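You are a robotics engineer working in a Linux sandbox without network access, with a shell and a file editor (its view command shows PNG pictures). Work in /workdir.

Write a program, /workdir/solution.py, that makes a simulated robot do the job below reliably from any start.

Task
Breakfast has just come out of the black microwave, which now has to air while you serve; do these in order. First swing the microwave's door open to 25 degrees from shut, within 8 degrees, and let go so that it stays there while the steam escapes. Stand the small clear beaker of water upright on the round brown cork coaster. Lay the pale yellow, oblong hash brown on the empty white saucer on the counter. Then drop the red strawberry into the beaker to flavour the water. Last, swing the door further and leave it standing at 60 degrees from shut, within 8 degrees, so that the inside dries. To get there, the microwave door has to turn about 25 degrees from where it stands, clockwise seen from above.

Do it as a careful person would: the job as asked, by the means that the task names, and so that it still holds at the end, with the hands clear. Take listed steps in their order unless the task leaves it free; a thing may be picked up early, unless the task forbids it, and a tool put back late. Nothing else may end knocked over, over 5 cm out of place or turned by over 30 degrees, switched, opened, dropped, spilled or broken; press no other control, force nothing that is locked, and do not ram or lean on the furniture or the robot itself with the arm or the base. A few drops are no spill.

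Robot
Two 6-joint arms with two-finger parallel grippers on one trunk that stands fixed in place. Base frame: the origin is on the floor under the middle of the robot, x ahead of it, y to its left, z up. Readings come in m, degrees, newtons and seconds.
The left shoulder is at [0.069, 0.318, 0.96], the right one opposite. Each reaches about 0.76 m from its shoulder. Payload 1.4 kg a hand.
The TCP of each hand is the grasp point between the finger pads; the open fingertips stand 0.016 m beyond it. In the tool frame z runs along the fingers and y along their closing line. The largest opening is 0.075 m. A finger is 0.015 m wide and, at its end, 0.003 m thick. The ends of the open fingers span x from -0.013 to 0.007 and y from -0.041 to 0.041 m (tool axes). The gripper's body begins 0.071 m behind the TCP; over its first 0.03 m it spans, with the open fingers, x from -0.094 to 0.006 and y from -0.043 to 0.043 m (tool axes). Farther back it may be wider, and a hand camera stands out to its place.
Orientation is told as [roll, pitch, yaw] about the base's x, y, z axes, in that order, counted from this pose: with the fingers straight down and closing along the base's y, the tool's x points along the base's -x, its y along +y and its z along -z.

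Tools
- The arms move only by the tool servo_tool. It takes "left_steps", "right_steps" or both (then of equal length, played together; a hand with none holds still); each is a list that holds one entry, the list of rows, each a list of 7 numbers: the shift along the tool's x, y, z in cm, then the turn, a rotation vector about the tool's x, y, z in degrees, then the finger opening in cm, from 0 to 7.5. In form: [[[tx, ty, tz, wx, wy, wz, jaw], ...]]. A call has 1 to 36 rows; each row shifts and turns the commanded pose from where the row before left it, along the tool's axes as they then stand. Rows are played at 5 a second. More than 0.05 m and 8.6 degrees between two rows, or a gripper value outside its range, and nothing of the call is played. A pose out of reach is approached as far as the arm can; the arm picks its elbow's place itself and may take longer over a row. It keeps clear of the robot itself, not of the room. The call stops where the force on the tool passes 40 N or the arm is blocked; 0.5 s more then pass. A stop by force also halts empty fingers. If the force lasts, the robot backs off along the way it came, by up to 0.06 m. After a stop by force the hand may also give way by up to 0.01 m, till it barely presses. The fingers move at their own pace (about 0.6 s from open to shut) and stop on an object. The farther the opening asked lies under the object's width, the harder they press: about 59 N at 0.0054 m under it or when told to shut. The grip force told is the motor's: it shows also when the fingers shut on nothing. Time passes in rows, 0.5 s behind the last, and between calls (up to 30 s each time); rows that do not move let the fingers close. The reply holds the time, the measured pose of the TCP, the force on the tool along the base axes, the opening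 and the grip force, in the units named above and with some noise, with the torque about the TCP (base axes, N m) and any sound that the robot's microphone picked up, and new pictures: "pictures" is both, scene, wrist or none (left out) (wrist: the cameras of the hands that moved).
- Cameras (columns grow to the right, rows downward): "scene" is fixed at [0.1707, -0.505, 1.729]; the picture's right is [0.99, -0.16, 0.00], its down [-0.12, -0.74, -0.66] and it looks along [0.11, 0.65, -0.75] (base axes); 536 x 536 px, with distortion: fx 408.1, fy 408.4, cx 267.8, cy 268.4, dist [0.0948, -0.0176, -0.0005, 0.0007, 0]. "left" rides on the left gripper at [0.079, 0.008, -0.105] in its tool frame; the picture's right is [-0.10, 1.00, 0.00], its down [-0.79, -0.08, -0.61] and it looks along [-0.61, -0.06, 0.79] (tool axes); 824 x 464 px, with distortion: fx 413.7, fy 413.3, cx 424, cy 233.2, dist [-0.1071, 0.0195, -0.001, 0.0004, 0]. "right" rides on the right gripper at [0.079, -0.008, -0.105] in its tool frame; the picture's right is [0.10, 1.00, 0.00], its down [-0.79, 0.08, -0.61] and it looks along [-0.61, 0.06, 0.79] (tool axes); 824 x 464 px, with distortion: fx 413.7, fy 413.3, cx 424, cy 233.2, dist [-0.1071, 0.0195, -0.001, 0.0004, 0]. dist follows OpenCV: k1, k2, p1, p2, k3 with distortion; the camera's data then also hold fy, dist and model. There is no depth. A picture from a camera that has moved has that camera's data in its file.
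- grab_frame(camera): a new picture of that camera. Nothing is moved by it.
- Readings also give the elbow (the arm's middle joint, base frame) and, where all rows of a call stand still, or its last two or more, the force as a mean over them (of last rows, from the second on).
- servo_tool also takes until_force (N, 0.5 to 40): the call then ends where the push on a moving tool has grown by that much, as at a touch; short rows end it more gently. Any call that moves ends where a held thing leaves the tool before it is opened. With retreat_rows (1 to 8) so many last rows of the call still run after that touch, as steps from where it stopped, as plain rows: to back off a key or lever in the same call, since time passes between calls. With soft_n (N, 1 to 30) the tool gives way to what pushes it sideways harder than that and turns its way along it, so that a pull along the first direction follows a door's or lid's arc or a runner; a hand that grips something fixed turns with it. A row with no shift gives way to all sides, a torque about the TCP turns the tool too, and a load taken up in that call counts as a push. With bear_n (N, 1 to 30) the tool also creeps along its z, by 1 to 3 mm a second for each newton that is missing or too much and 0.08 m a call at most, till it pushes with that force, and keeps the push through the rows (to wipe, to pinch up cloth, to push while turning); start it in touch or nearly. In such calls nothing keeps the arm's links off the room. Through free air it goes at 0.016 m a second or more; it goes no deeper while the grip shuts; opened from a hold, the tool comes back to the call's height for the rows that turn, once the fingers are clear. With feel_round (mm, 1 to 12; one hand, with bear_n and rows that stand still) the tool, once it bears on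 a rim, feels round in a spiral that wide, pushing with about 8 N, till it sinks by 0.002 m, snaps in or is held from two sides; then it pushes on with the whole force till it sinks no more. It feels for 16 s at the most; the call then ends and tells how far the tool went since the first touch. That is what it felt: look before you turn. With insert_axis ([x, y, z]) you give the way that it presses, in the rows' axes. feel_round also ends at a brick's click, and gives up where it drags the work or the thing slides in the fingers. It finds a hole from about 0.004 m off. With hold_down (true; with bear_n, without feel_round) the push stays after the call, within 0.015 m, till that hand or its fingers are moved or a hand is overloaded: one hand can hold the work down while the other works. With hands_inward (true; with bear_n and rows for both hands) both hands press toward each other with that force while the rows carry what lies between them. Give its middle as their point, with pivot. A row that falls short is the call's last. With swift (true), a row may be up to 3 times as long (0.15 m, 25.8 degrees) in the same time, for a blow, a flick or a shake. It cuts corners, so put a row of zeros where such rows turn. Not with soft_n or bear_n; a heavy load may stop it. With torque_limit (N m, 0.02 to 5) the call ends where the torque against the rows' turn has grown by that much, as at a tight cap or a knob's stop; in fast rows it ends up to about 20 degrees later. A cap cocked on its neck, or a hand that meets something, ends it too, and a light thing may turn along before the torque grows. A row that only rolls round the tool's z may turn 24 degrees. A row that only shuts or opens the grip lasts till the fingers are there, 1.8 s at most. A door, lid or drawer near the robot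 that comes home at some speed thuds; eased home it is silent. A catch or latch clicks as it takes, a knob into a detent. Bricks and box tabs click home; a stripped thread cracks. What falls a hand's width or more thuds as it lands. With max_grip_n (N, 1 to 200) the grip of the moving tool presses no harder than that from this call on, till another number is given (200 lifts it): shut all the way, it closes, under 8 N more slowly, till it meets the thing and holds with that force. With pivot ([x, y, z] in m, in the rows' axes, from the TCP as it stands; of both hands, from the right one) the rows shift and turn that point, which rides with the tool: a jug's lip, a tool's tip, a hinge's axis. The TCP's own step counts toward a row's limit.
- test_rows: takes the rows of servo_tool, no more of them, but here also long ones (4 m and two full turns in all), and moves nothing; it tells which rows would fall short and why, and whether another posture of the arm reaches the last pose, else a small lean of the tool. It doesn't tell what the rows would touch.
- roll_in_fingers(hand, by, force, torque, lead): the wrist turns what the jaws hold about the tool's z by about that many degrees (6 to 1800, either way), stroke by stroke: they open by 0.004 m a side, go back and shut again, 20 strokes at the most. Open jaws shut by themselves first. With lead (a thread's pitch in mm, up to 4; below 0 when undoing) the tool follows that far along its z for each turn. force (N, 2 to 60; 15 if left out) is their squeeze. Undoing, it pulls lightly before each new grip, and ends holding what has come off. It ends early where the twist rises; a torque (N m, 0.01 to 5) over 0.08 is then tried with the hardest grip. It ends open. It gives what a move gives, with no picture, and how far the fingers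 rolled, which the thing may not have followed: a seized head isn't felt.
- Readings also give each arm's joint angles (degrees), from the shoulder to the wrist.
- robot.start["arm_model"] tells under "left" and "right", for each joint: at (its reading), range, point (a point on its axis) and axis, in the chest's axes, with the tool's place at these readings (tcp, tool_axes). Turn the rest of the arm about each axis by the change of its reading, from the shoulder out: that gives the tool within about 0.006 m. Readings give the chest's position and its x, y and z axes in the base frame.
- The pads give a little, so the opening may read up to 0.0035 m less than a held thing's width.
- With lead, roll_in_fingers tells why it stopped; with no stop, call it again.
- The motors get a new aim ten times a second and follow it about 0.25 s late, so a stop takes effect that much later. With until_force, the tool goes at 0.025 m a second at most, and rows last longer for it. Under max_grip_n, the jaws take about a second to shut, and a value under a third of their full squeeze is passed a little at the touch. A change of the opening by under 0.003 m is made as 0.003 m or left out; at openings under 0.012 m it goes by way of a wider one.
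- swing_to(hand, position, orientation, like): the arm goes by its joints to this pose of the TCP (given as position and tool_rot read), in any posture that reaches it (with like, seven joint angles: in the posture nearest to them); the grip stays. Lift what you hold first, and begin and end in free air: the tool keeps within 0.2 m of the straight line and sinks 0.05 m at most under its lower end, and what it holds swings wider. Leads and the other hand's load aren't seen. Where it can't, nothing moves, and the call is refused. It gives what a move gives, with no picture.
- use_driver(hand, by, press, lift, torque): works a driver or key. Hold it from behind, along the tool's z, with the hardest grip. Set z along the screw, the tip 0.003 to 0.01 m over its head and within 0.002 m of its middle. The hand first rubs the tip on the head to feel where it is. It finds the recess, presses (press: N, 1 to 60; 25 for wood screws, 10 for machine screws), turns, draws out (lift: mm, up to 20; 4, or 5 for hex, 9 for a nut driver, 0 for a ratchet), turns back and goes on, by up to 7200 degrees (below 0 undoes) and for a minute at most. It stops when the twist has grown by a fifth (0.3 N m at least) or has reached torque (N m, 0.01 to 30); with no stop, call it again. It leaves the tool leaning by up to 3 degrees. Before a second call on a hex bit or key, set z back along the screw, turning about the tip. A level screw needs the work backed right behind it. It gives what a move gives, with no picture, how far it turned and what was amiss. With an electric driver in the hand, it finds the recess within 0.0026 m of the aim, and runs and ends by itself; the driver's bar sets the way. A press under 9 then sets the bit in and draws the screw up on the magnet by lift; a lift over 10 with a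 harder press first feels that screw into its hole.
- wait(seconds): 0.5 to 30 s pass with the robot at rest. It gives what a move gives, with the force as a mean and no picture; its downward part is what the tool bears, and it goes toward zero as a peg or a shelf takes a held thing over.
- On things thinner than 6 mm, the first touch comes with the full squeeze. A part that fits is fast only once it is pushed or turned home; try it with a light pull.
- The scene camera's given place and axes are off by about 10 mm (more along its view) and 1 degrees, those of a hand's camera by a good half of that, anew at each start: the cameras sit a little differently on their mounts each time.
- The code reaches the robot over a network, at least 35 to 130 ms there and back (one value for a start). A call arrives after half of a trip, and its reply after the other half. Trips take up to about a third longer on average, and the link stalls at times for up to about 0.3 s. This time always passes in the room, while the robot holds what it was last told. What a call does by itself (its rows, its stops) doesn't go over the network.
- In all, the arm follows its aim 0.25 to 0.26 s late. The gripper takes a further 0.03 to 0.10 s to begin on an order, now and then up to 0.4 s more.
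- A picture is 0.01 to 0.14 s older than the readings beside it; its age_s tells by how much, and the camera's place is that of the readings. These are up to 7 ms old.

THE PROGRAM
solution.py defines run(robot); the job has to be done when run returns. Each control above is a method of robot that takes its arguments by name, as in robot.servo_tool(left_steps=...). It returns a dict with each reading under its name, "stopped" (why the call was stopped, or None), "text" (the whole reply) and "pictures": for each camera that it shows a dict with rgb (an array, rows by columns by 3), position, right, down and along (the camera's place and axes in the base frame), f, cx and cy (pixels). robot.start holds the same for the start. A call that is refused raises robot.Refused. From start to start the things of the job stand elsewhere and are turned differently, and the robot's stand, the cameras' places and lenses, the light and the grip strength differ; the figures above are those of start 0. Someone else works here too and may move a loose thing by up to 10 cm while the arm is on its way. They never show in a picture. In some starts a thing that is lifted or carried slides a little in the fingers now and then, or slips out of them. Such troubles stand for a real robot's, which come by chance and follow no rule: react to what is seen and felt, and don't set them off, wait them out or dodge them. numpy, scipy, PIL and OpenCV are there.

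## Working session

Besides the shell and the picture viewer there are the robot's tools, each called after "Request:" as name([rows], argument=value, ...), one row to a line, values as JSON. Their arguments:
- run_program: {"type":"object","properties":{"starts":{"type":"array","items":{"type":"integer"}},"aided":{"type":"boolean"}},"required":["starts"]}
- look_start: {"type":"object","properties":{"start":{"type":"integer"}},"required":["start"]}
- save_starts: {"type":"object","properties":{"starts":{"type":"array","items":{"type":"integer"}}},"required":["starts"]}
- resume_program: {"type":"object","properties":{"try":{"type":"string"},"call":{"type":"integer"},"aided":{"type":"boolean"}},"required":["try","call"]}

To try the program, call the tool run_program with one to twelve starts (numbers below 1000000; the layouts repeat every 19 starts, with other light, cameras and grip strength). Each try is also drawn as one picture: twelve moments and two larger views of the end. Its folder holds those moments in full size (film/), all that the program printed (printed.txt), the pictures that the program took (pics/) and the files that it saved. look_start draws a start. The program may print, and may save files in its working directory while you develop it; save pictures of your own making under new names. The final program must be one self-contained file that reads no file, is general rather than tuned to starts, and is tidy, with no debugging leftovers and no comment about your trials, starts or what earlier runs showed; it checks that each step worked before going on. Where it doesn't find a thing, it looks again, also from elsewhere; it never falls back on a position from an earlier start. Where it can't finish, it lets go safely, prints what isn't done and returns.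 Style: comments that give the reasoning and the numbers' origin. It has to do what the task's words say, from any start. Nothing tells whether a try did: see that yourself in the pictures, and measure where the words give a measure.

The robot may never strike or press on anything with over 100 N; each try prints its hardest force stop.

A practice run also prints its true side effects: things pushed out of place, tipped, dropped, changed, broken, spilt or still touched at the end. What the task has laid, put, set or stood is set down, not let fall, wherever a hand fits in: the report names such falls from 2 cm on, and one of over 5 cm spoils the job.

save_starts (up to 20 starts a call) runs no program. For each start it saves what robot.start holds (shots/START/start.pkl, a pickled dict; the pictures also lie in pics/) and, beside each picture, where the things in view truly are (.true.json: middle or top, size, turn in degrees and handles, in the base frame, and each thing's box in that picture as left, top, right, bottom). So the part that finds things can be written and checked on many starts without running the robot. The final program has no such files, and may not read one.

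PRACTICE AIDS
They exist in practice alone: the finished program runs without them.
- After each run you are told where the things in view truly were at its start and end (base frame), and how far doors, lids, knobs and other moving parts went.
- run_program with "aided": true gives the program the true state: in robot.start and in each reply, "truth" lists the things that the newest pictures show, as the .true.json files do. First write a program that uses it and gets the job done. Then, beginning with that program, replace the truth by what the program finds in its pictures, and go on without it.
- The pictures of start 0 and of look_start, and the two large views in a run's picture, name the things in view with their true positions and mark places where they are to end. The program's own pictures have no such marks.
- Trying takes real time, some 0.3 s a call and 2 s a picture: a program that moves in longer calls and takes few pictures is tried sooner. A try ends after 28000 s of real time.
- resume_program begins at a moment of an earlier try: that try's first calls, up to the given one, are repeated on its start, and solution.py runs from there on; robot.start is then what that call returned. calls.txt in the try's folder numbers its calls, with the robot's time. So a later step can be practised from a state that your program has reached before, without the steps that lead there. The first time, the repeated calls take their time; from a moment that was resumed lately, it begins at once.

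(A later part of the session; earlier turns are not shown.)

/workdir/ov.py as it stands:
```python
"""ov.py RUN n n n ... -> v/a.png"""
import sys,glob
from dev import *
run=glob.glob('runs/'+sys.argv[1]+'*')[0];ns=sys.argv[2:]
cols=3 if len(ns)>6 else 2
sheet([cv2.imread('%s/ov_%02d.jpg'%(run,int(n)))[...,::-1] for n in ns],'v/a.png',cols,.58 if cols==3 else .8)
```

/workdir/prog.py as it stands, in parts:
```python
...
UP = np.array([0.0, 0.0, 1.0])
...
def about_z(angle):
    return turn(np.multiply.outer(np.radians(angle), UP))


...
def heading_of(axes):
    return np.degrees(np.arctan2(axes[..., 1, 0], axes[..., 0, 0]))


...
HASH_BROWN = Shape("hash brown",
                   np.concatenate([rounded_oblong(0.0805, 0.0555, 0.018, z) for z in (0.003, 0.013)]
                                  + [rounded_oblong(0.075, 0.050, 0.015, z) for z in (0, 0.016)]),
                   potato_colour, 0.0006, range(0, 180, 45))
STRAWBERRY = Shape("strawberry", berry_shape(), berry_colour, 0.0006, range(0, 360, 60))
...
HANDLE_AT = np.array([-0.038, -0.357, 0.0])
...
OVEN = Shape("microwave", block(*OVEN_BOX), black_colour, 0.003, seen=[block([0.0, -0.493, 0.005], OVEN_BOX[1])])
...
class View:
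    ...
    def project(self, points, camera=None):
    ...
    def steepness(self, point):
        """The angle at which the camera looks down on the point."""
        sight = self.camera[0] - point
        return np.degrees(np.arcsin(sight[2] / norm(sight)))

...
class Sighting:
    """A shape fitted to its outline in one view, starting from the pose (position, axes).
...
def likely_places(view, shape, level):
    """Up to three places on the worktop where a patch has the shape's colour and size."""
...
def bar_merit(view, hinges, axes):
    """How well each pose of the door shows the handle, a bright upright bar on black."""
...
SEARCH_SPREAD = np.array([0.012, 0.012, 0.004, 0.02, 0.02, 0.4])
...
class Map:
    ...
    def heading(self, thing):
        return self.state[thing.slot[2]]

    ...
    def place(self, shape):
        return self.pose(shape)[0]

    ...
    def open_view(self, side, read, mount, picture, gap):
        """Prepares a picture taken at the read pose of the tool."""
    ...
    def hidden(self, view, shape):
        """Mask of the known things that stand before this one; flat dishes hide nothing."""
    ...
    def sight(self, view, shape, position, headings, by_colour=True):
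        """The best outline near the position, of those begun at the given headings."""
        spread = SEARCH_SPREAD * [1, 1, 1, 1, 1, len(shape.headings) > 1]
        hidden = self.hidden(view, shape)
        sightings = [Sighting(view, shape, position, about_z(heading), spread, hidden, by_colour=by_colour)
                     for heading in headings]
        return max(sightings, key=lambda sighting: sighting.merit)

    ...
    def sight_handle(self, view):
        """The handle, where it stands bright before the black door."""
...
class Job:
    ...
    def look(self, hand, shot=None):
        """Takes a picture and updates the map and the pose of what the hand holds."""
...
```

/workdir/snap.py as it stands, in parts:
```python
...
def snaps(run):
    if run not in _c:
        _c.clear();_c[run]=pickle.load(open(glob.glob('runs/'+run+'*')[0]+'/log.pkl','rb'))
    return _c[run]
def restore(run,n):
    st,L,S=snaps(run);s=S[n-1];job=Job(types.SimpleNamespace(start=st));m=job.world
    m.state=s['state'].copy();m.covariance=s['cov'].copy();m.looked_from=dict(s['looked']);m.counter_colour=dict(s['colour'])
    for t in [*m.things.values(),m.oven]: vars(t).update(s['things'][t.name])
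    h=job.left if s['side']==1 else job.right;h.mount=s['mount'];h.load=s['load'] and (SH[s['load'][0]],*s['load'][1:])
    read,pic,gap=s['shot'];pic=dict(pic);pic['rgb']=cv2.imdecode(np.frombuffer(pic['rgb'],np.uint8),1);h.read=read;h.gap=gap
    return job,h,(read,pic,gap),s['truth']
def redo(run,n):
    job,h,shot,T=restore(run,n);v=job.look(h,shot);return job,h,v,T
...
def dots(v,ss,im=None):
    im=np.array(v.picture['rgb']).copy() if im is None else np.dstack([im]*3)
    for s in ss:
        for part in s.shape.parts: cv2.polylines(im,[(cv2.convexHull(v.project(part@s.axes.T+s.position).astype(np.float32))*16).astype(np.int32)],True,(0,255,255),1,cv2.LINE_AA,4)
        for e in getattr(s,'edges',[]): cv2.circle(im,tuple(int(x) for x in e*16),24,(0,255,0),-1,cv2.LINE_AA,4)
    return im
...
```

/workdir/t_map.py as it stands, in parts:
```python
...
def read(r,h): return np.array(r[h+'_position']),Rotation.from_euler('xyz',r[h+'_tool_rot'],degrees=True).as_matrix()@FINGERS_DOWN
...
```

```bash
cd /workdir; for s in 5 6; do echo == $s; awk '/pick_up strawberry/,/RED/' runs/009_start$s/log.txt | cut -c1-215 | tail -34; done
```

```text
== 5
 #95 t169.6 l n1 jaw5.5 [0.3657 0.196  0.9007] err [-1.   0.6 -0.9] 0.2 F [-1.3, -0.1, 0.3] gap 0.054 0.1   
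 #96 t170.4 l n1 jaw5.5 [0.3657 0.1959 0.9007] err [-1.   0.5 -0.9] 0.2 F [-3.0, -0.1, 0.7] gap 0.054 0.0   
LOOK 23 l lev 0.8500 door 23.6 coas v0.7 s1.00 f1.0 x6[2, 0]| stra v1.0 s1.00 f1.0 x2[-1, 0]| beak v0.8 s0.98 f0.3 x1[2, -3]|  
 #97 t172.6 l n5 jaw5.5 [0.3693 0.1902 0.8804] err [0.8 1.4 0.2] 0.2 F [-0.4, 1.3, 1.6] gap 0.054 0.1 {'until_force': 22.0}  
 #98 t173.5 l n1 jaw5.5 [0.3688 0.1888 0.8797] err [ 0.3  0.  -0.5] 0.3 F [-1.9, 2.8, 0.6] gap 0.054 0.0   
 #99 t174.3 l n1 jaw5.5 [0.3688 0.1887 0.8797] err [ 0.3 -0.1 -0.5] 0.3 F [-0.2, 0.5, 0.7] gap 0.054 0.1   
LOOK 24 l lev 0.8502 door 23.5 coas v0.7 s0.98 f0.9 x5[1, 0]| stra v1.0 s1.00 f1.0 x3[-2, 0]| beak v0.7 s0.98 f0.2 x1[2, -3]|  
 #100 t175.9 l n3 jaw5.5 [0.3683 0.1877 0.8797] err [ 0.9 -0.  -1.4] 0.1 F [-0.1, 1.2, 0.0] gap 0.054 0.0 {'until_force': 22.0}  
 #101 t176.7 l n1 jaw5.5 [0.3673 0.1879 0.8796] err [-0.1  0.2 -1.5] 0.3 F [3.5, -0.2, -2.2] gap 0.054 0.1   
JAW 0 left true [0.3674 0.1912 0.8764] h-17 t20 lean-18 z-level 0.0263
 #102 t179.6 l n2 jaw0.0 [0.3657 0.1888 0.8791] err [-1.7  1.1 -2. ] 0.5 F [4.9, -1.1, 1.0] gap 0.0283 17.6 {'max_grip_n': 3.0}  
 #103 t181.1 l n2 jaw0.0 [0.3655 0.1883 0.8792] err [-1.9  0.6 -1.9] 0.5 F [3.0, 0.3, -0.2] gap 0.0265 5.1 {'max_grip_n': 3.0}  
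 #104 t182.1 l n2 jaw0.0 [0.3654 0.1883 0.8792] err [-2.   0.6 -1.9] 0.5 F [4.1, -0.5, -0.7] gap 0.0265 5.3 {'max_grip_n': 3.0}  
>> set_down 
 #105 t183.8 l n5 jaw0.0 [0.3628 0.1887 0.902 ] err [-2.7  0.3 -2.2] 0.7 F [0.3, 0.1, -3.1] gap 0.0265 4.6   
 #106 t184.6 l n1 jaw0.0 [0.3628 0.1887 0.9021] err [-2.7  0.3 -2.1] 0.7 F [0.5, 1.3, -2.4] gap 0.0265 4.8   
LOOK 25 l lev 0.8502 door 23.6 coas v0.6 s1.00 f1.0 x2[1, -1]| beak v1.0 s1.00 f0.3 x1[3, -4]|  HELD strawberry [ 4.2 -0.9 26.7] rot [-15.  16. -24.] v0.5 s0.68 true [array([ 2.,  0., -2.])]
 #107 t189.4 l n18 jaw0.0 [0.3614 0.1021 0.9852] err [ 0.1 -0.2  1. ] 0.3 F [2.0, 0.0, 1.7] gap 0.0265 5.3   
 #108 t190.3 l n1 jaw0.0 [0.3613 0.1021 0.9852] err [-0.  -0.2  1. ] 0.3 F [2.9, -0.9, 1.9] gap 0.0265 5.3   
LOOK 26 l lev 0.8502 door 23.4 coas v0.2 s0.93 f0.9 x1[1, -1]| beak v0.9 s0.80 f0.5 x5[2, -2]|  HELD strawberry [ 4.3 -1.7 26.6] rot [  0.   1. -29.] v0.5 s0.68 true [array([ 1.,  1., -2.])]
>> let_go 
 #109 t192.1 l n4 jaw0.0 [0.3586 0.1041 0.9756] err [-1.  -0.7 -1.6] 0.6 F [3.8, -1.2, 1.6] gap 0.0265 4.5   
 #110 t192.9 l n1 jaw0.0 [0.3586 0.1062 0.9763] err [-1.   1.4 -0.9] 0.2 F [4.0, -2.0, 1.0] gap 0.0265 5.5   
 #111 t193.8 l n1 jaw0.0 [0.358  0.105  0.9762] err [-1.6  0.2 -1. ] 0.2 F [-1.0, 0.9, -1.0] gap 0.0265 5.3   
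 #112 t194.6 l n1 jaw0.0 [0.3591 0.1059 0.9768] err [-0.5  1.1 -0.4] 0.3 F [-2.6, 0.0, -2.5] gap 0.0265 5.5   
 #113 t196.2 l n5 jaw0.0 [0.3612 0.1054 0.9686] err [1.6 0.7 2.5] 0.6 F [-1.0, -0.7, 2.1] gap 0.0265 5.1   
JAW 0.041 left true [0.3645 0.1121 0.9638] h-18 t25 lean-1 z-level 0.1136
 #114 t197.4 l n2 jaw4.1 [0.3612 0.1049 0.9676] err [1.6 0.2 1.5] 0.6 F [-0.8, -1.0, 2.2] gap 0.0414 0.1   
 #115 t199.7 l n8 jaw4.1 [0.3408 0.1108 1.0083] err [-1.4 -0.4 -1.8] 0.5 F [1.1, 0.2, -1.3] gap 0.0414 0.2   
 #116 t201.1 l n2 jaw7.5 [0.3405 0.1113 1.0102] err [-1.7  0.1  0.1] 0.2 F [0.4, 0.2, -1.2] gap 0.0751 0.0   
>> confirm 
 #117 t201.9 l n1 jaw7.5 [0.3405 0.1113 1.0103] err [-1.7  0.1  0.2] 0.2 F [1.1, -0.8, -1.4] gap 0.0751 0.0   
LOOK 27 l lev 0.8502 door 23.4 coas v0.2 s1.00 f1.0 x0[1, -1]| beak v0.9 s0.93 f0.2 x0[3, -2]| LOST ['strawberry'] 
RED 0.076
== 6
LOOK 27 r lev 0.8479 door 23.9 coas v0.5 s1.00 f0.8 x1[1, -1]| stra v1.0 s1.00 f0.9 x2[2, -3]|  
 #132 t264.0 r n5 jaw5.5 [ 0.5444 -0.0347  0.8752] err [-0.1  0.5  3.7] 0.6 F [-0.8, 0.2, 1.7] gap 0.0567 0.1 {'until_force': 22.0}  
 #133 t264.8 r n1 jaw5.5 [ 0.5447 -0.0352  0.8706] err [ 0.2  0.  -0.9] 0.2 F [-7.5, -3.6, -0.3] gap 0.0567 0.0   
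 #134 t265.5 r n1 jaw5.5 [ 0.5447 -0.0352  0.8707] err [ 0.2  0.  -0.8] 0.2 F [-6.2, -3.3, -1.1] gap 0.0567 0.1   
LOOK 28 r lev 0.8480 door 23.9 stra v1.0 s1.00 f0.9 x2[3, -2]|  
 #135 t267.0 r n3 jaw5.5 [ 0.5464 -0.0332  0.8719] err [1.6 0.7 1.2] 0.3 F [-6.9, -3.2, -1.3] gap 0.0567 0.2 {'until_force': 22.0}  
 #136 t267.8 r n1 jaw5.5 [ 0.5465 -0.0334  0.8708] err [1.7 0.5 0.1] 0.5 F [5.7, 1.9, 2.8] gap 0.0567 0.2   
 #137 t268.5 r n1 jaw5.5 [ 0.5462 -0.0332  0.8709] err [1.4 0.7 0.2] 0.4 F [5.6, 2.3, 3.4] gap 0.0567 0.1   
 #138 t269.3 r n1 jaw5.5 [ 0.5461 -0.0332  0.8708] err [1.3 0.7 0.1] 0.4 F [7.2, 1.5, 1.8] gap 0.0567 0.1   
JAW 0 right true [ 0.5473 -0.0364  0.873 ] h98 t32 lean-10 z-level 0.0250
 #139 t272.2 r n2 jaw0.0 [ 0.5412 -0.0342  0.8691] err [-3.6 -0.3 -1.6] 0.7 F [10.0, 3.0, 2.1] gap 0.029 18.6 {'max_grip_n': 3.0}  
 #140 t273.2 r n2 jaw0.0 [ 0.5408 -0.0343  0.8692] err [-4.  -0.4 -1.5] 0.9 F [-5.6, -2.6, -1.0] gap 0.0283 5.4 {'max_grip_n': 3.0}  
 #141 t274.2 r n2 jaw0.0 [ 0.5409 -0.0345  0.8692] err [-3.9 -0.6 -1.5] 0.9 F [-1.9, -1.5, -0.1] gap 0.0283 4.9 {'max_grip_n': 3.0}  
>> set_down 
 #142 t275.7 r n5 jaw0.0 [ 0.5387 -0.0358  0.8899] err [-2.2 -1.1 -4.3] 0.7 F [-1.4, -0.4, -1.5] gap 0.0283 4.9   
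 #143 t276.5 r n1 jaw0.0 [ 0.5387 -0.0356  0.893 ] err [-2.2 -0.9 -1.2] 0.9 F [-3.4, -1.2, -0.4] gap 0.0283 5.2   
 #144 t277.3 r n1 jaw0.0 [ 0.5387 -0.0355  0.893 ] err [-2.2 -0.8 -1.2] 0.9 F [-3.4, -1.4, -1.0] gap 0.0283 4.8   
LOOK 29 r lev 0.8480 door 23.9 coas v0.6 s1.00 f0.9 x1[2, -2]| beak v0.4 s0.64 f0.5 x7[0, 3]|  HELD strawberry [ 9.  -2.2 22.2] rot [-12.  -2. 108.] v0.6 s0.75 true [array([-3.,  2.,  1.])]
 #145 t286.3 r n36 jaw0.0 [0.5085 0.0032 0.9688] err [ 93.4 -62.1  -7.9] 30.4 F [-0.3, 0.6, -0.8] gap 0.0283 5.8   
 #146 t289.7 r n14 jaw0.0 [0.4138 0.0634 0.9769] err [-1.3 -1.9  0.2] 0.5 F [-10.0, -7.7, -4.8] gap 0.0283 5.2   
 #147 t290.4 r n1 jaw0.0 [0.4135 0.0637 0.977 ] err [-1.6 -1.6  0.3] 0.4 F [-4.9, -3.7, -2.8] gap 0.0283 5.2   
LOOK 30 r lev 0.8481 door 23.9 beak v0.8 s0.98 f0.4 x0[1, 3]|  HELD strawberry [ 9.3 -2.6 22.7] rot [-0.  0. 97.] v0.6 s0.76 true [array([-2.,  1.,  2.])]
>> let_go 
 #148 t292.0 r n3 jaw0.0 [0.4143 0.0629 0.9672] err [-1.4 -2.  -1.9] 0.7 F [-5.7, -3.8, -2.0] gap 0.0283 4.8   
 #149 t292.8 r n1 jaw0.0 [0.4151 0.065  0.9689] err [-0.6  0.1 -0.2] 0.4 F [-1.9, -0.9, -1.1] gap 0.0283 4.9   
 #150 t294.4 r n5 jaw0.0 [0.415  0.0652 0.956 ] err [-0.7  0.2 -2.1] 0.4 F [4.4, 3.0, 1.7] gap 0.0283 5.0   
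JAW 0.041 right true [0.4139 0.0664 0.9567] h88 t35 lean1 z-level 0.1086
 #151 t296.4 r n2 jaw4.1 [0.4149 0.0651 0.9557] err [-0.8  0.1 -2.4] 0.5 F [0.5, 0.1, 0.3] gap 0.0414 0.2   
 #152 t298.5 r n8 jaw4.1 [0.4164 0.0382 0.9924] err [ 1.7 -0.5 -5.2] 0.4 F [2.5, 2.7, -0.1] gap 0.0414 0.0   
 #153 t299.7 r n2 jaw7.5 [0.4161 0.0378 0.9927] err [ 1.4 -0.9 -4.9] 0.4 F [1.8, 1.1, -0.1] gap 0.075 0.0   
>> confirm 
 #154 t300.4 r n1 jaw7.5 [0.4161 0.0378 0.9928] err [ 1.4 -0.9 -4.8] 0.4 F [1.0, 1.1, -0.1] gap 0.075 0.1   
LOOK 31 r lev 0.8480 door 23.7 hash v0.7 s0.98 f0.3 x2[-2, 0]| beak v0.9 s0.85 f0.8 x0[0, 3]| door v0.7 s0.91 f0.7 x2| LOST ['strawberry'] 
RED 0.120
```

```bash
cd /workdir; for r in runs/008_start3 runs/008_start9 runs/009_start{1,4,5,6,8,12,13}; do echo $r $(grep '^ #' $r/log.txt | grep 'jaw0.0' | sed 's/.*gap \([0-9.]*\) \([0-9.]*\).*/\1 \2/' | awk '$1>0.02 && $1<0.04 {printf "%s/%s ",$1*1000,$2}') ; echo "     hash" $(grep '^ #' $r/log.txt | grep 'jaw0.0' | sed 's/.*gap \([0-9.]*\) \([0-9.]*\).*/\1 \2/' | awk '$1>0.045 && $1<0.0565 && $2<10 {printf "%s ",$2}'); done
```

```text
runs/008_start3 32/3.5 32/3.6 32/3.3 32/3.4 32/3.0 32/3.4 32/3.2 32/3.1
     hash 5.1 4.2 4.9 4.8 5.2 4.7 4.4 5.1 4.8
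runs/008_start9 24.3/0.1 31.5/4.3 31.5/4.1 31.5/4.1 31.5/3.6 31.5/4.3 31.5/4.0 31.5/4.0 31.5/4.5 31.5/4.6 31.5/4.0
     hash 2.2 2.0 2.1 2.1 6.1 6.5 6.0 5.9 6.1 6.1 6.3 6.2 5.8
runs/009_start1 30/4.5 30/3.9 30/4.1 30/4.6 30/4.5 30/3.6 30/4.5 30/4.5 30/3.7 30/4.4
     hash 4.6 4.0 3.8 3.4 4.0 4.5 4.1 3.9 3.6
runs/009_start4 31.1/4.8 31.1/4.8 31.1/4.9 31.1/4.5 31.1/5.1 30.9/4.7 30.9/4.8 30.9/4.4 30.9/3.9 30.9/3.8
     hash 2.5 2.5 2.0 2.8 2.5 2.5 2.3 2.5 1.9 2.9
runs/009_start5 28.3/17.6 26.5/5.1 26.5/5.3 26.5/4.6 26.5/4.8 26.5/5.3 26.5/5.3 26.5/4.5 26.5/5.5 26.5/5.3 26.5/5.5 26.5/5.1
     hash 2.3 3.0 2.1 1.6 1.7 2.0 2.1 2.0 2.4 1.8
runs/009_start6 29/18.6 28.3/5.4 28.3/4.9 28.3/4.9 28.3/5.2 28.3/4.8 28.3/5.8 28.3/5.2 28.3/5.2 28.3/4.8 28.3/4.9 28.3/5.0
     hash 3.7 3.5 3.4 3.5 4.3 3.5 3.5 3.1 3.3 3.9 2.7
runs/009_start8 31.3/4.9 31.3/4.9 31.3/5.0 31.3/5.3 31.3/5.2 31.3/5.3 31.3/5.3 31.3/5.2
     hash 5.8 5.6 5.7 5.3 5.3 5.2 5.0 5.6 5.8 6.1 5.5 6.0
runs/009_start12 31.6/3.5 31.6/3.3 31.6/3.6 31.6/3.6 31.6/3.3 31.6/3.7 31.6/3.4 31.6/3.7 31.6/3.6 31.6/3.2
     hash 5.3 4.5 5.8 4.7 5.1 4.6 5.2 4.8 5.3 4.7 4.8 4.8
runs/009_start13 32.3/2.6 32.3/2.7 32.3/2.1 32.3/2.5 32.3/2.6 32.3/2.1 32.3/2.9 32.3/3.1 32.3/1.9 32.3/2.4 32.3/2.3
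     hash 2.7 2.1 2.5 2.6 2.3 2.4 2.1 2.1 2.7
```

```bash
cd /workdir; cat > tmp_a.py <<'E'
import glob,re
for f in sorted(glob.glob('runs/00[789]_*/log.txt')):
    L=open(f).read().split('\n');prev=None
    for i,l in enumerate(L):
        m=re.match(r' #(\d+) t([\d.]+) (\w) n\d+ jaw([\d.]+).*gap ([\d.]+) ([\d.-]+)(.*)',l)
        if not m: continue
        if 'max_grip_n' in l and prev and float(prev[4])>0 and re.search(r"max_grip_n': [0-5]\.",l):
            print(f[5:-8],'from %.1f to %.1f travel %.1f  dt %.1f  F %s'%(float(prev[5])*1e3,float(m[5])*1e3,(float(prev[5])-float(m[5]))*1e3,float(m[2])-float(prev[2]),m[6]),re.search(r'lean\S+',L[i-1])[0],m[7].strip()[:30])
        prev=m
E
python tmp_a.py | sort -k7 -n; grep -h 'jaw0.0' runs/009_start5/log.txt | head -0; sed -n '100,104p' runs/009_start5/calls.txt | cut -c1-300
```

```text
007_start0 from 67.6 to 53.4 travel 14.2  dt 2.0  F 3.6 lean0 {'max_grip_n': 3.0}
007_start3 from 67.7 to 53.4 travel 14.3  dt 2.0  F 1.8 lean-0 {'max_grip_n': 3.0}
008_start9 from 67.7 to 53.4 travel 14.3  dt 1.9  F 2.2 lean-0 {'max_grip_n': 3.0}
009_start13 from 67.7 to 53.4 travel 14.3  dt 1.9  F 2.7 lean0 {'max_grip_n': 3.0}
009_start6 from 67.6 to 53.3 travel 14.3  dt 2.0  F 3.7 lean-6 {'max_grip_n': 3.0}
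009_start4 from 67.6 to 53.1 travel 14.5  dt 1.9  F 2.5 lean-0 {'max_grip_n': 3.0}
009_start5 from 67.7 to 53.1 travel 14.6  dt 1.9  F 2.3 lean0 {'max_grip_n': 3.0}
009_start12 from 67.7 to 53.0 travel 14.7  dt 2.0  F 5.3 lean-6 {'max_grip_n': 3.0}
008_start3 from 67.7 to 52.7 travel 15.0  dt 2.0  F 5.1 lean0 {'max_grip_n': 3.0}
009_start1 from 67.6 to 52.5 travel 15.1  dt 2.2  F 4.6 lean0 {'max_grip_n': 3.0}
009_start8 from 67.7 to 51.9 travel 15.8  dt 2.2  F 5.8 lean-0 {'max_grip_n': 3.0}
008_start9 from 69.0 to 51.7 travel 17.3  dt 2.0  F 6.1 lean-0 {'max_grip_n': 3.0}
008_start3 from 53.4 to 32.0 travel 21.4  dt 2.4  F 3.5 lean-0 {'max_grip_n': 3.0}
009_start13 from 53.7 to 32.3 travel 21.4  dt 2.4  F 2.6 lean0 {'max_grip_n': 3.0}
007_start0 from 53.9 to 31.3 travel 22.6  dt 2.2  F 5.3 lean0 {'max_grip_n': 3.0}
007_start3 from 54.1 to 31.3 travel 22.8  dt 2.6  F 6.0 lean-0 {'max_grip_n': 3.0}
009_start8 from 54.1 to 31.3 travel 22.8  dt 2.6  F 4.9 lean0 {'max_grip_n': 3.0}
009_start4 from 54.0 to 31.1 travel 22.9  dt 2.6  F 4.8 lean-10 {'max_grip_n': 3.0}
008_start9 from 55.4 to 31.5 travel 23.9  dt 2.5  F 4.3 lean0 {'max_grip_n': 3.0}
009_start1 from 54.0 to 30.0 travel 24.0  dt 2.6  F 4.5 lean18 {'max_grip_n': 3.0}
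009_start12 from 55.8 to 31.6 travel 24.2  dt 2.6  F 3.5 lean-0 {'max_grip_n': 3.0}
009_start5 from 54.0 to 28.3 travel 25.7  dt 2.9  F 17.6 lean-18 {'max_grip_n': 3.0}
009_start6 from 56.7 to 29.0 travel 27.7  dt 2.9  F 18.6 lean-10 {'max_grip_n': 3.0}
100 175.9 s servo_tool
101 176.7 s servo_tool
102 179.6 s servo_tool
103 181.1 s servo_tool
104 182.1 s servo_tool
```

```bash
cd /workdir; grep -v '^ #' runs/009_start6/log.txt | awk '/pick_up strawberry/,/set_down/' | cut -c1-200 | head -24; echo; grep -v '^ #' runs/009_start11/log.txt | cut -c1-230 | head -22; echo; grep -v '^ #' runs/009_start13/log.txt | awk '/pick_up hash/,/set_down/' | cut -c1-200
```

```text
>> pick_up strawberry
LOOK 22 l lev 0.8481 door 24.0 stra v1.0 s0.92 f0.9 x1[0, -1]|  
!! pick_up the strawberry has been moved
>> pick_up strawberry
LOOK 23 r lev 0.8482 door 24.0 coas v0.7 s1.00 f1.0 x4[2, -2]| stra v1.0 s1.00 f1.0 x0[1, -3]| beak v1.0 s0.91 f0.1 x7[2, 2]|  
!! pick_up the strawberry has been moved
>> pick_up strawberry
LOOK 24 l lev 0.8482 door 24.0 stra v1.0 s0.92 f0.9 x2[0, 3]|  
!! pick_up the strawberry has been moved
>> pick_up strawberry
LOOK 25 r lev 0.8481 door 23.9 coas v0.7 s1.00 f0.9 x2[2, -2]| stra v1.0 s1.00 f1.0 x1[1, -3]| beak v1.0 s0.70 f0.6 x2[2, 3]| door v0.3 s0.74 f0.7 x1|  
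!! pick_up the strawberry has been moved
>> pick_up strawberry
LOOK 26 r lev 0.8481 door 23.9 coas v0.5 s1.00 f0.9 x1[1, -2]| stra v1.0 s1.00 f0.9 x2[2, -3]|  
LOOK 27 r lev 0.8479 door 23.9 coas v0.5 s1.00 f0.8 x1[1, -1]| stra v1.0 s1.00 f0.9 x2[2, -3]|  
LOOK 28 r lev 0.8480 door 23.9 stra v1.0 s1.00 f0.9 x2[3, -2]|  
JAW 0 right true [ 0.5473 -0.0364  0.873 ] h98 t32 lean-10 z-level 0.0250
>> set_down 

LOOK 1 l lev 0.8494 door 0.0 coas v1.0 s0.98 f1.0 x0[10, -3]| sauc v0.9 s0.95 f0.9 x1[-1, -2]| hash v1.0 s1.00 f0.9 x0[6, 1]| stra v1.0 s1.00 f0.9 x0[15, -2]| hand v0.8 s0.72 f0.8 x1| LOST ['beaker'] 
LOOK 2 l lev 0.8503 door 0.0 coas v1.0 s1.00 f1.0 x1[5, -2]| sauc v0.9 s0.87 f1.1 x1[-3, -2]| hash v1.0 s1.00 f0.9 x0[2, 2]| stra v0.7 s0.81 f0.8 x1[9, 0]| beak v0.8 s0.85 f0.6 x1[12, -9]|  
LOOK 3 l lev 0.8490 door 0.0 coas v1.0 s0.98 f0.9 x1[3, -1]| sauc v0.5 s0.97 f1.2 x2[-3, -2]| hash v0.8 s1.00 f1.0 x1[0, 1]| stra v0.2 s1.00 f0.9 x1[4, 2]| beak v1.0 s0.88 f0.7 x1[9, -7]|  
LOOK 4 l lev 0.8496 door 0.0 coas v0.8 s1.00 f1.0 x2[1, -2]| hash v0.8 s1.00 f1.0 x0[-1, 0]| stra v0.6 s1.00 f0.9 x5[2, 1]| beak v1.0 s0.81 f0.7 x4[4, -5]|  
LOOK 5 r lev 0.8512 door 0.0 coas v0.9 s1.00 f0.9 x2[0, -1]| sauc v0.7 s0.93 f1.1 x3[-3, -1]| hash v0.7 s1.00 f0.9 x1[-1, 1]| stra v1.0 s0.98 f0.9 x5[1, 1]| beak v1.0 s1.00 f0.9 x8[2, -1]|  
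LOOK 6 r lev 0.8510 door 0.0 coas v1.0 s1.00 f1.0 x2[0, -1]| sauc v1.0 s0.94 f0.7 x1[-2, -1]| hash v0.7 s1.00 f0.9 x0[0, -1]| stra v0.8 s0.94 f0.9 x1[-1, -1]| beak v0.8 s0.94 f0.8 x2[1, -1]|  
LOOK 7 r lev 0.8516 door 0.0 coas v1.0 s1.00 f1.0 x2[0, -1]| hash v1.0 s1.00 f0.9 x0[0, 0]| stra v1.0 s0.98 f0.9 x0[-1, 0]| beak v1.0 s0.95 f1.0 x1[1, -1]|  
>> pull_door 
LOOK 8 l lev 0.8516 door 0.0 hash v0.3 s1.00 f0.9 x0[0, 1]| stra v1.0 s0.95 f0.9 x0[0, 0]|  
!! pull_door the door's handle is not in front of the hand
>> pull_door 
LOOK 9 l lev 0.8516 door 0.0   
!! pull_door the door's handle is not in front of the hand
>> pull_door 
LOOK 10 l lev 0.8516 door 0.0   
!! pull_door the door's handle is not in front of the hand
>> pull_door 
LOOK 11 l lev 0.8516 door 0.0   
!! pull_door the door's handle is not in front of the hand
>> pull_door 
LOOK 12 l lev 0.8516 door 0.0 hash v0.3 s0.94 f0.9 x0[0, 0]|  
!! pull_door the door's handle is not in front of the hand

>> pick_up hash brown
LOOK 16 l lev 0.8476 door 24.1 sauc v0.5 s0.64 f1.8 x0[-2, -1]| LOST ['hash brown'] 
!! pick_up the hash brown is not in front of the hand
>> inspect 
LOOK 17 l lev 0.8476 door 24.1  LOST ['hash brown'] 
LOOK 18 l lev 0.8476 door 24.1  LOST ['hash brown'] 
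LOOK 19 l lev 0.8480 door 23.9 coas v0.3 s1.00 f0.9 x3[0, -1]| stra v1.0 s1.00 f1.0 x5[0, 0]| LOST ['hash brown'] 
LOOK 20 l lev 0.8480 door 24.6 sauc v1.0 s1.00 f1.5 x1[-2, -1]| stra v1.0 s1.00 f0.9 x0[0, 0]| hash v1.0 s0.84 f0.8 x0[0, 1]| door v0.6 s0.77 f0.6 x1|  
>> pick_up hash brown
LOOK 21 l lev 0.8480 door 24.6 hash v1.0 s0.81 f0.9 x1[0, 0]| stra v1.0 s0.98 f0.9 x0[0, -1]|  
LOOK 22 l lev 0.8480 door 24.6 hash v1.0 s0.66 f0.9 x5[0, 1]| stra v0.7 s1.00 f0.9 x1[0, 0]|  
LOOK 23 l lev 0.8480 door 24.6 hash v1.0 s0.77 f0.9 x1[0, 1]| stra v0.4 s0.93 f0.9 x1[1, 0]|  
JAW 0 left true [0.4737 0.1875 0.8687] h-96 t5 lean0 z-level 0.0207
>> set_down 
```

```bash
cd /workdir; python ov.py 009_start11 1 8 9 10
```

```text
(no output)
```

View /workdir/v/a.png

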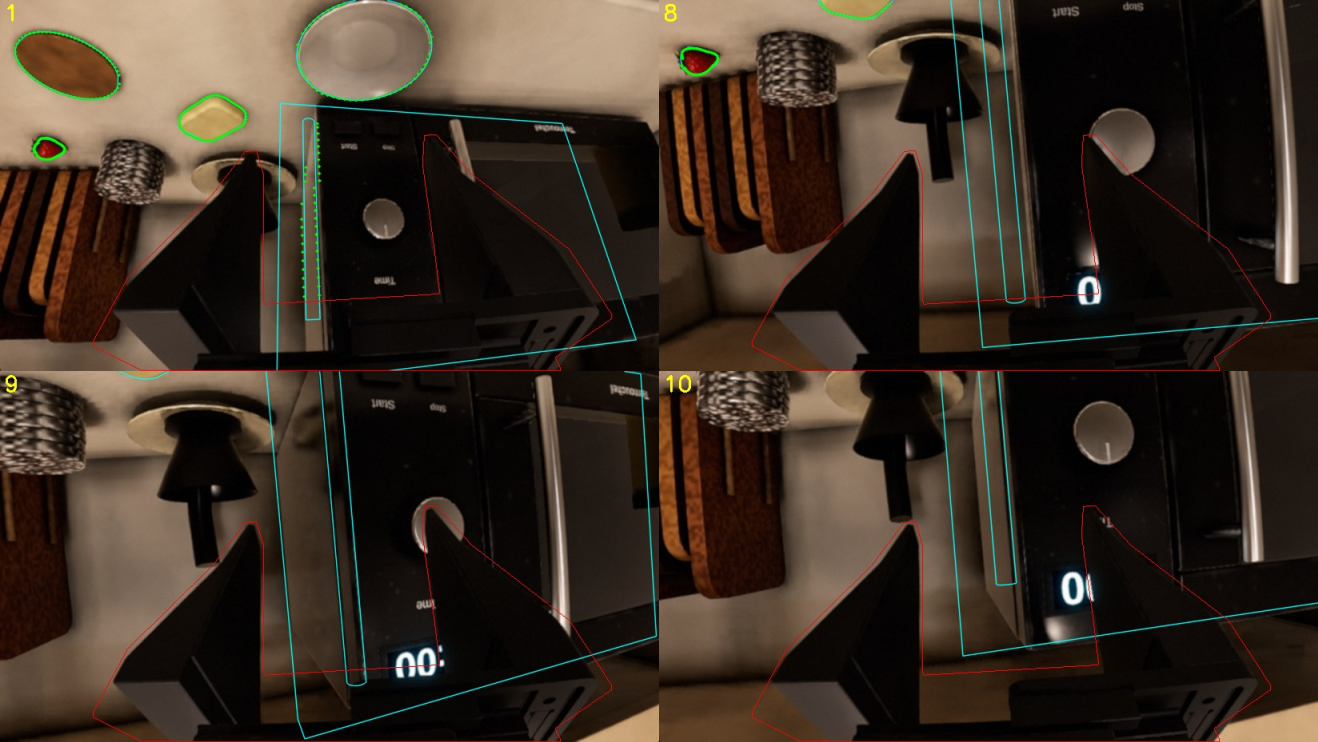

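```bash
cd /workdir; cat > tmp_a.py <<'E'
from snap import *
S=snaps('009_start6')[2];ims=[]
for n in range(21,29):
    job,h,shot,T=restore('009_start6',n);w=job.world;t=w.things[STRAWBERRY];a=w.heading(t);sd=np.sqrt(w.covariance[t.slot[2],t.slot[2]])
    v=job.look(h,shot);print(n,'%.0f+-%.0f -> %.0f'%(a,sd,w.heading(t)),T['strawberry']['yaw'],[(hd,round(heading_of(s.axes)),round(s.merit,2)) for hd in range(0,360,60) for s in [w.sight(v,STRAWBERRY,w.place(STRAWBERRY),[hd])]])
    if n in(22,23,24,25):
        u,r=v.project(w.place(STRAWBERRY)+.012*UP).astype(int);im=dots(v,[s for s in v.sightings if s.shape is STRAWBERRY]);im=np.pad(im,((80,80),(80,80),(0,0)));ims.append(cv2.resize(im[r:r+160,u:u+160],None,fx=2,fy=2))
top=np.hstack(ims);ims=[]
for n in (16,17):
    ims.append(cv2.resize(cv2.imread('runs/009_start13/ov_%02d.jpg'%n)[...,::-1],(640,360)))
cv2.imwrite('v/a.png',np.vstack([top,np.hstack(ims)])[...,::-1])
E
python tmp_a.py
```

```text
21 130+-2 -> 130 123.0 [(0, 0, 0.0), (60, 60, 0.0), (120, 120, 0.0), (180, 180, 0.0), (240, -120, 0.0), (300, -60, 0.0)]
22 130+-2 -> 75 123.0 [(0, -6, np.float64(0.45)), (60, 75, np.float64(0.82)), (120, 113, np.float64(0.73)), (180, 160, np.float64(0.47)), (240, -108, np.float64(0.56)), (300, -63, np.float64(0.54))]
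23 75+-8 -> 123 123.0 [(0, 12, np.float64(0.39)), (60, 101, np.float64(0.48)), (120, 124, np.float64(0.83)), (180, -165, np.float64(0.32)), (240, -124, np.float64(0.58)), (300, -75, np.float64(0.61))]
24 123+-4 -> 76 123.0 [(0, 0, np.float64(0.42)), (60, 75, np.float64(0.79)), (120, 127, np.float64(0.7)), (180, 159, np.float64(0.47)), (240, -106, np.float64(0.54)), (300, -53, np.float64(0.52))]
25 76+-6 -> 122 123.0 [(0, -2, np.float64(0.37)), (60, 83, np.float64(0.34)), (120, 122, np.float64(0.82)), (180, -178, np.float64(0.37)), (240, -124, np.float64(0.55)), (300, -89, np.float64(0.53))]
26 122+-4 -> 122 123.0 [(0, 7, np.float64(0.39)), (60, 86, np.float64(0.4)), (120, 124, np.float64(0.74)), (180, 143, np.float64(0.42)), (240, -88, np.float64(0.58)), (300, -59, np.float64(0.63))]
27 122+-3 -> 122 123.0 [(0, -19, np.float64(0.45)), (60, 52, np.float64(0.39)), (120, 122, np.float64(0.71)), (180, 135, np.float64(0.55)), (240, -92, np.float64(0.57)), (300, -52, np.float64(0.64))]
28 122+-2 -> 122 123.0 [(0, -23, np.float64(0.45)), (60, 79, np.float64(0.38)), (120, 124, np.float64(0.7)), (180, 142, np.float64(0.45)), (240, -94, np.float64(0.53)), (300, -50, np.float64(0.59))]
```

View /workdir/v/a.png

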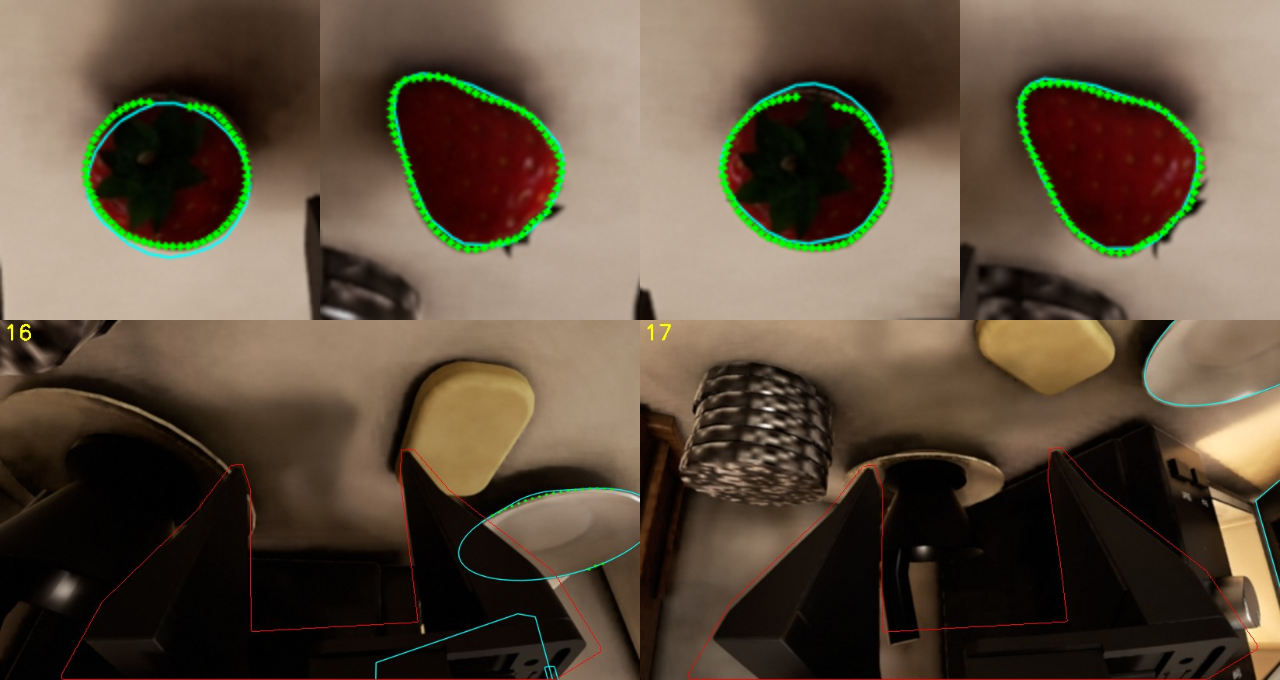

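```bash
cd /workdir; cat > tmp_a.py <<'E'
from snap import *
for run in ('009_start8','009_start13','009_start6'):
  st,L,S=snaps(run);last=None;o=[]
  for i,(kw,r) in enumerate(L):
    for t in r.get('truth') or []:
        if t['name']=='microwave door' and t['now']!=last: last=t['now'];o.append((i+1,last))
  print(run,o)
E
python tmp_a.py; tail -22 runs/009_start8/log.txt | cut -c1-190; grep JAW runs/009_start{13,6,1,4}/log.txt | grep -A1 ' t[5-8][0-9] ' | cut -c1-120
```

```text
009_start8 [(1, 0.0), (31, 24.6), (132, 24.5), (134, 59.8), (135, 57.3), (136, 57.8)]
009_start13 [(1, 0.0), (31, 24.5), (142, 59.7), (143, 57.1), (144, 57.5)]
009_start6 [(1, 0.0), (32, 24.9), (166, 60.6), (167, 59.8)]
LOOK 27 l lev 0.8490 door 23.9 coas v0.4 s1.00 f0.9 x2[0, -1]| sauc v0.9 s1.00 f0.5 x1[0, -1]| hash v1.0 s1.00 f1.0 x1[2, 1]| beak v1.0 s0.84 f-0.2 x2[3, 1]| LOST ['strawberry'] 
RED 0.253
>> pull_door 
 #126 t214.2 l n2 jaw7.5 [0.3478 0.1161 1.0057] err [ 1.  -1.3  0.4] 0.4 F [1.0, -0.5, -0.2] gap 0.075 0.0   
 #127 t220.4 l n25 jaw7.5 [0.2512 0.493  1.0153] err [ 1.1 -0.4  1.8] 0.6 F [-0.3, 2.2, 3.5] gap 0.075 0.0   
 #128 t221.2 l n1 jaw7.5 [0.251  0.4928 1.0148] err [ 0.9 -0.6  1.3] 0.6 F [0.8, 2.2, 2.3] gap 0.075 0.0   
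LOOK 28 l lev 0.8492 door 23.9 hand v0.8 s0.96 f0.8 x1| door v0.4 s0.67 f0.8 x3| LOST ['strawberry'] 
 #129 t224.2 l n2 jaw4.2 [0.2512 0.493  1.0146] err [ 1.1 -0.4  1.1] 0.6 F [0.7, -0.9, -0.2] gap 0.0422 0.0   
 #130 t226.2 l n7 jaw4.2 [0.2802 0.5041 1.0002] err [ 0.5 -0.3  0. ] 0.5 F [-1.9, 0.1, 1.6] gap 0.0422 0.1   
 #131 t228.1 l n6 jaw4.2 [0.302  0.5102 0.9903] err [ 0.6 -0.4  0.7] 0.3 F [-1.5, 0.8, 2.3] gap 0.0422 0.1 {'until_force': 22.0}  
JAW 0 left true [0.2981 0.5089 0.9899] h16 t65 lean-0 z-level 0.1407
 #132 t230.6 l n2 jaw0.0 [0.3035 0.5098 0.9889] err [ 2.1 -0.8 -0.7] 0.5 F [-0.4, 1.5, 1.5] gap 0.0112 33.2 {'max_grip_n': 40}  
 #133 t231.6 l n2 jaw0.0 [0.3035 0.5098 0.9889] err [ 2.1 -0.8 -0.7] 0.5 F [0.6, 1.4, 1.8] gap 0.0112 33.3 {'max_grip_n': 40}  
 #134 t238.8 l n33 jaw0.0 [0.1584 0.6747 0.994 ] err [ 4.  -3.5  1.9] 0.9 F [5.1, -4.3, -0.2] gap 0.0109 32.7   
JAW 0.042 left true [0.1538 0.6721 0.9911] h9 t66 lean-0 z-level 0.1419
 #135 t240.4 l n2 jaw4.2 [0.1589 0.6737 0.9941] err [ 4.5 -4.5  2. ] 1.0 F [1.2, -1.1, -0.8] gap 0.042 0.1   
 #136 t242.6 l n8 jaw4.2 [0.1157 0.666  1.0155] err [ 1.6 -1.3  0.5] 0.4 F [3.6, -3.7, -1.7] gap 0.042 0.1   
 #137 t244.3 l n2 jaw7.5 [0.1162 0.6659 1.0156] err [ 2.1 -1.4  0.6] 0.4 F [0.1, -0.7, -0.8] gap 0.075 0.0   
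 #138 t245.1 l n1 jaw7.5 [0.1162 0.6659 1.0156] err [ 2.1 -1.4  0.6] 0.4 F [0.5, -0.5, -1.0] gap 0.075 0.0   
LOOK 29 l lev 0.8492 door 57.2 hand v0.7 s0.74 f0.7 x1| LOST ['strawberry'] 
>> see_door 
END 638s
runs/009_start13/log.txt:JAW 0 left true [0.4367 0.4599 0.9874] h10 t55 lean-0 z-level 0.1407
runs/009_start13/log.txt:JAW 0.042 left true [0.2933 0.5093 0.9922] h-15 t56 lean0 z-level 0.1454
runs/009_start13/log.txt:JAW 0 right true [ 0.4665 -0.0631  0.9033] h0 t30 lean0 z-level 0.0556
--
runs/009_start13/log.txt:JAW 0 left true [0.2984 0.5086 0.9873] h16 t65 lean-0 z-level 0.1381
runs/009_start13/log.txt:JAW 0.042 left true [0.1541 0.6702 0.991 ] h9 t66 lean-0 z-level 0.1418
runs/009_start6/log.txt:JAW 0 left true [0.4349 0.4588 0.9885] h9 t55 lean0 z-level 0.1409
runs/009_start6/log.txt:JAW 0.042 left true [0.2913 0.511  0.9939] h-15 t56 lean1 z-level 0.1463
runs/009_start6/log.txt:JAW 0 right true [ 0.4678 -0.0978  0.9052] h0 t30 lean0 z-level 0.0566
--
runs/009_start6/log.txt:JAW 0 left true [0.2969 0.5092 0.9883] h16 t65 lean-0 z-level 0.1400
runs/009_start6/log.txt:JAW 0.042 left true [0.1527 0.675  0.9926] h9 t66 lean1 z-level 0.1443
runs/009_start1/log.txt:JAW 0 left true [0.4398 0.462  0.9873] h10 t65 lean-0 z-level 0.1395
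runs/009_start1/log.txt:JAW 0.042 left true [0.2946 0.5137 0.9902] h-16 t65 lean0 z-level 0.1424
runs/009_start1/log.txt:JAW 0 right true [ 0.4284 -0.0283  0.9039] h12 t30 lean-0 z-level 0.0559
--
runs/009_start1/log.txt:JAW 0 left true [0.2998 0.5142 1.0132] h35 t74 lean-0 z-level 0.1650
runs/009_start1/log.txt:JAW 0.042 left true [0.1576 0.6805 1.0184] h14 t75 lean-0 z-level 0.1702
runs/009_start4/log.txt:JAW 0 left true [0.441  0.5147 0.9877] h13 t65 lean-0 z-level 0.1393
runs/009_start4/log.txt:JAW 0.042 left true [0.2927 0.5643 0.9895] h-12 t65 lean1 z-level 0.1411
runs/009_start4/log.txt:JAW 0 right true [ 0.4304 -0.0348  0.9045] h36 t30 lean-0 z-level 0.0557
--
runs/009_start4/log.txt:JAW 0 left true [0.2981 0.5646 1.0431] h35 t75 lean0 z-level 0.1939
runs/009_start4/log.txt:JAW 0.042 left true [0.1554 0.7249 1.0473] h14 t77 lean0 z-level 0.1980
```

```bash
cd /workdir; N=$(ls runs/009_start8/ov_*.jpg | wc -l); python ov.py 009_start8 $((N-1)) $N
```

```text
(no output)
```

View /workdir/v/a.png

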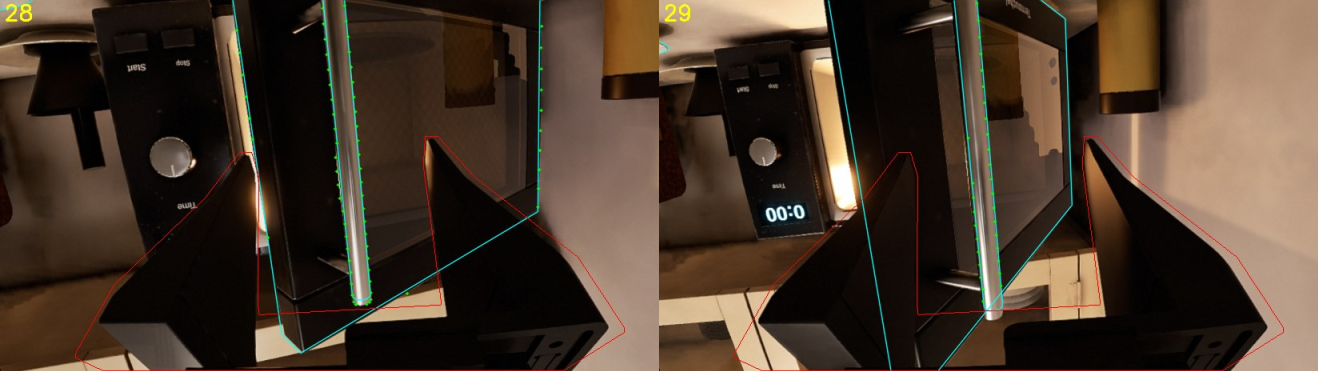

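```bash
cd /workdir; cat > tmp_a.py <<'E'
from snap import *
job,h,v,T=redo('009_start13',16);w=job.world
P=likely_places(v,HASH_BROWN,w.level);print(P,T['hash brown']['centre'],T['hash brown']['yaw'])
for p in P:
  for hd in HASH_BROWN.headings:
    for reach in (12,24):
      s=Sighting(v,HASH_BROWN,p,about_z(hd),SEARCH_SPREAD,w.hidden(v,HASH_BROWN),reach=reach);print(hd,reach,'%.2f %.2f %.2f'%(s.visible,s.support,s.filled),round(v.steepness(p)),end=' | ')
print()
for run in sorted(glob.glob('runs/00[89]_*')):
  run=run[5:];o=[]
  for n in (1,2,3,5,6):
    job,h,shot,T=restore(run+'/' if 0 else run,n) if not run.endswith('start1') else (None,)*4
    if job is None: continue
    w=job.world;w.oven.known=False;v=w.open_view(h.side,shot[0],h.mount,shot[1],shot[2]);s=w.sight_handle(v)
    if s.visible>.3 and s.support>.5:
        hp=s.position+s.axes@HANDLE_AT;tr=[x['truth']['microwave door'] for x in snaps(run)[2] if 'microwave door' in x['truth']][0]['handles'][0]
        b=Sighting(v,OVEN,s.position,np.eye(3),SEARCH_SPREAD*[1,1,1,0,0,.08],reach=16)
        o.append('%d: v%.2f s%.2f bar%.2f box v%.1f s%.2f f%.1f %s'%(n,s.visible,s.support,bar_merit(v,s.position[None],s.axes[None])[0],b.visible,b.support,b.filled,((hp[:2]-tr[:2])*1000).round().astype(int)))
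  print(run,' | '.join(o))
E
python tmp_a.py
```

```text
[[0.479  0.167  0.8476]] [0.473, 0.188, 0.858] -99.0
0 12 0.97 0.00 0.00 53 | 0 24 0.97 0.00 0.00 53 | 45 12 0.80 0.00 0.00 53 | 45 24 0.80 0.00 0.00 53 | 90 12 0.70 0.00 0.00 53 | 90 24 0.80 0.43 0.34 53 | 135 12 0.88 0.00 0.00 53 | 135 24 0.94 0.12 0.24 53 | 
008_start13 1: v0.89 s0.96 bar0.46 box v0.5 s0.94 f0.9 [-14 -18]
008_start3 1: v0.80 s1.00 bar0.10 box v0.6 s0.64 f0.9 [-10   5] | 6: v0.80 s0.51 bar0.27 box v0.3 s0.32 f0.6 [  5 192]
008_start6 1: v1.00 s0.89 bar0.19 box v0.5 s0.66 f0.9 [34  8] | 5: v0.62 s1.00 bar0.39 box v0.2 s0.67 f0.8 [-48 -91] | 6: v0.34 s0.86 bar0.21 box v0.5 s0.68 f0.9 [ 6 18]
008_start9 1: v0.81 s1.00 bar0.50 box v0.7 s0.58 f0.9 [35 14] | 3: v0.31 s1.00 bar0.20 box v0.1 s0.00 f0.0 [ -5 -14] | 5: v0.77 s1.00 bar0.44 box v0.2 s0.91 f0.8 [ 3 -8] | 6: v0.86 s0.53 bar0.25 box v0.3 s0.00 f0.0 [  2 175]
009_start1 
009_start11 1: v0.86 s0.69 bar0.32 box v0.6 s0.33 f0.7 [  27 -144] | 2: v0.94 s0.98 bar0.50 box v0.2 s0.58 f0.8 [-8 -2] | 6: v1.00 s0.98 bar0.38 box v0.5 s0.50 f0.8 [ 9 31]
009_start12 1: v0.56 s0.97 bar0.29 box v0.5 s0.85 f0.9 [-14   4] | 2: v0.42 s0.96 bar0.30 box v0.2 s1.00 f0.9 [-5 11] | 6: v0.64 s0.56 bar0.22 box v0.4 s0.24 f0.7 [ 46 122]
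009_start13 1: v0.89 s0.96 bar0.46 box v0.5 s0.94 f0.9 [-14 -17]
009_start4 2: v0.66 s0.98 bar0.45 box v0.2 s0.77 f0.8 [-5  0]
009_start5 5: v0.64 s1.00 bar0.42 box v0.1 s0.89 f0.8 [  7 -41]
009_start6 1: v1.00 s0.75 bar0.12 box v0.5 s0.18 f0.8 [12 -2] | 5: v0.64 s0.98 bar0.37 box v0.2 s0.71 f0.8 [-48 -90] | 6: v0.33 s0.86 bar0.21 box v0.5 s0.79 f0.9 [4 8]
009_start8 1: v0.86 s1.00 bar0.50 box v0.5 s0.88 f0.9 [ -7 -11] | 5: v0.73 s0.68 bar0.13 box v0.3 s0.53 f0.7 [ -48 -120] | 6: v1.00 s0.69 bar0.28 box v0.5 s0.19 f0.7 [ 36 254]
```

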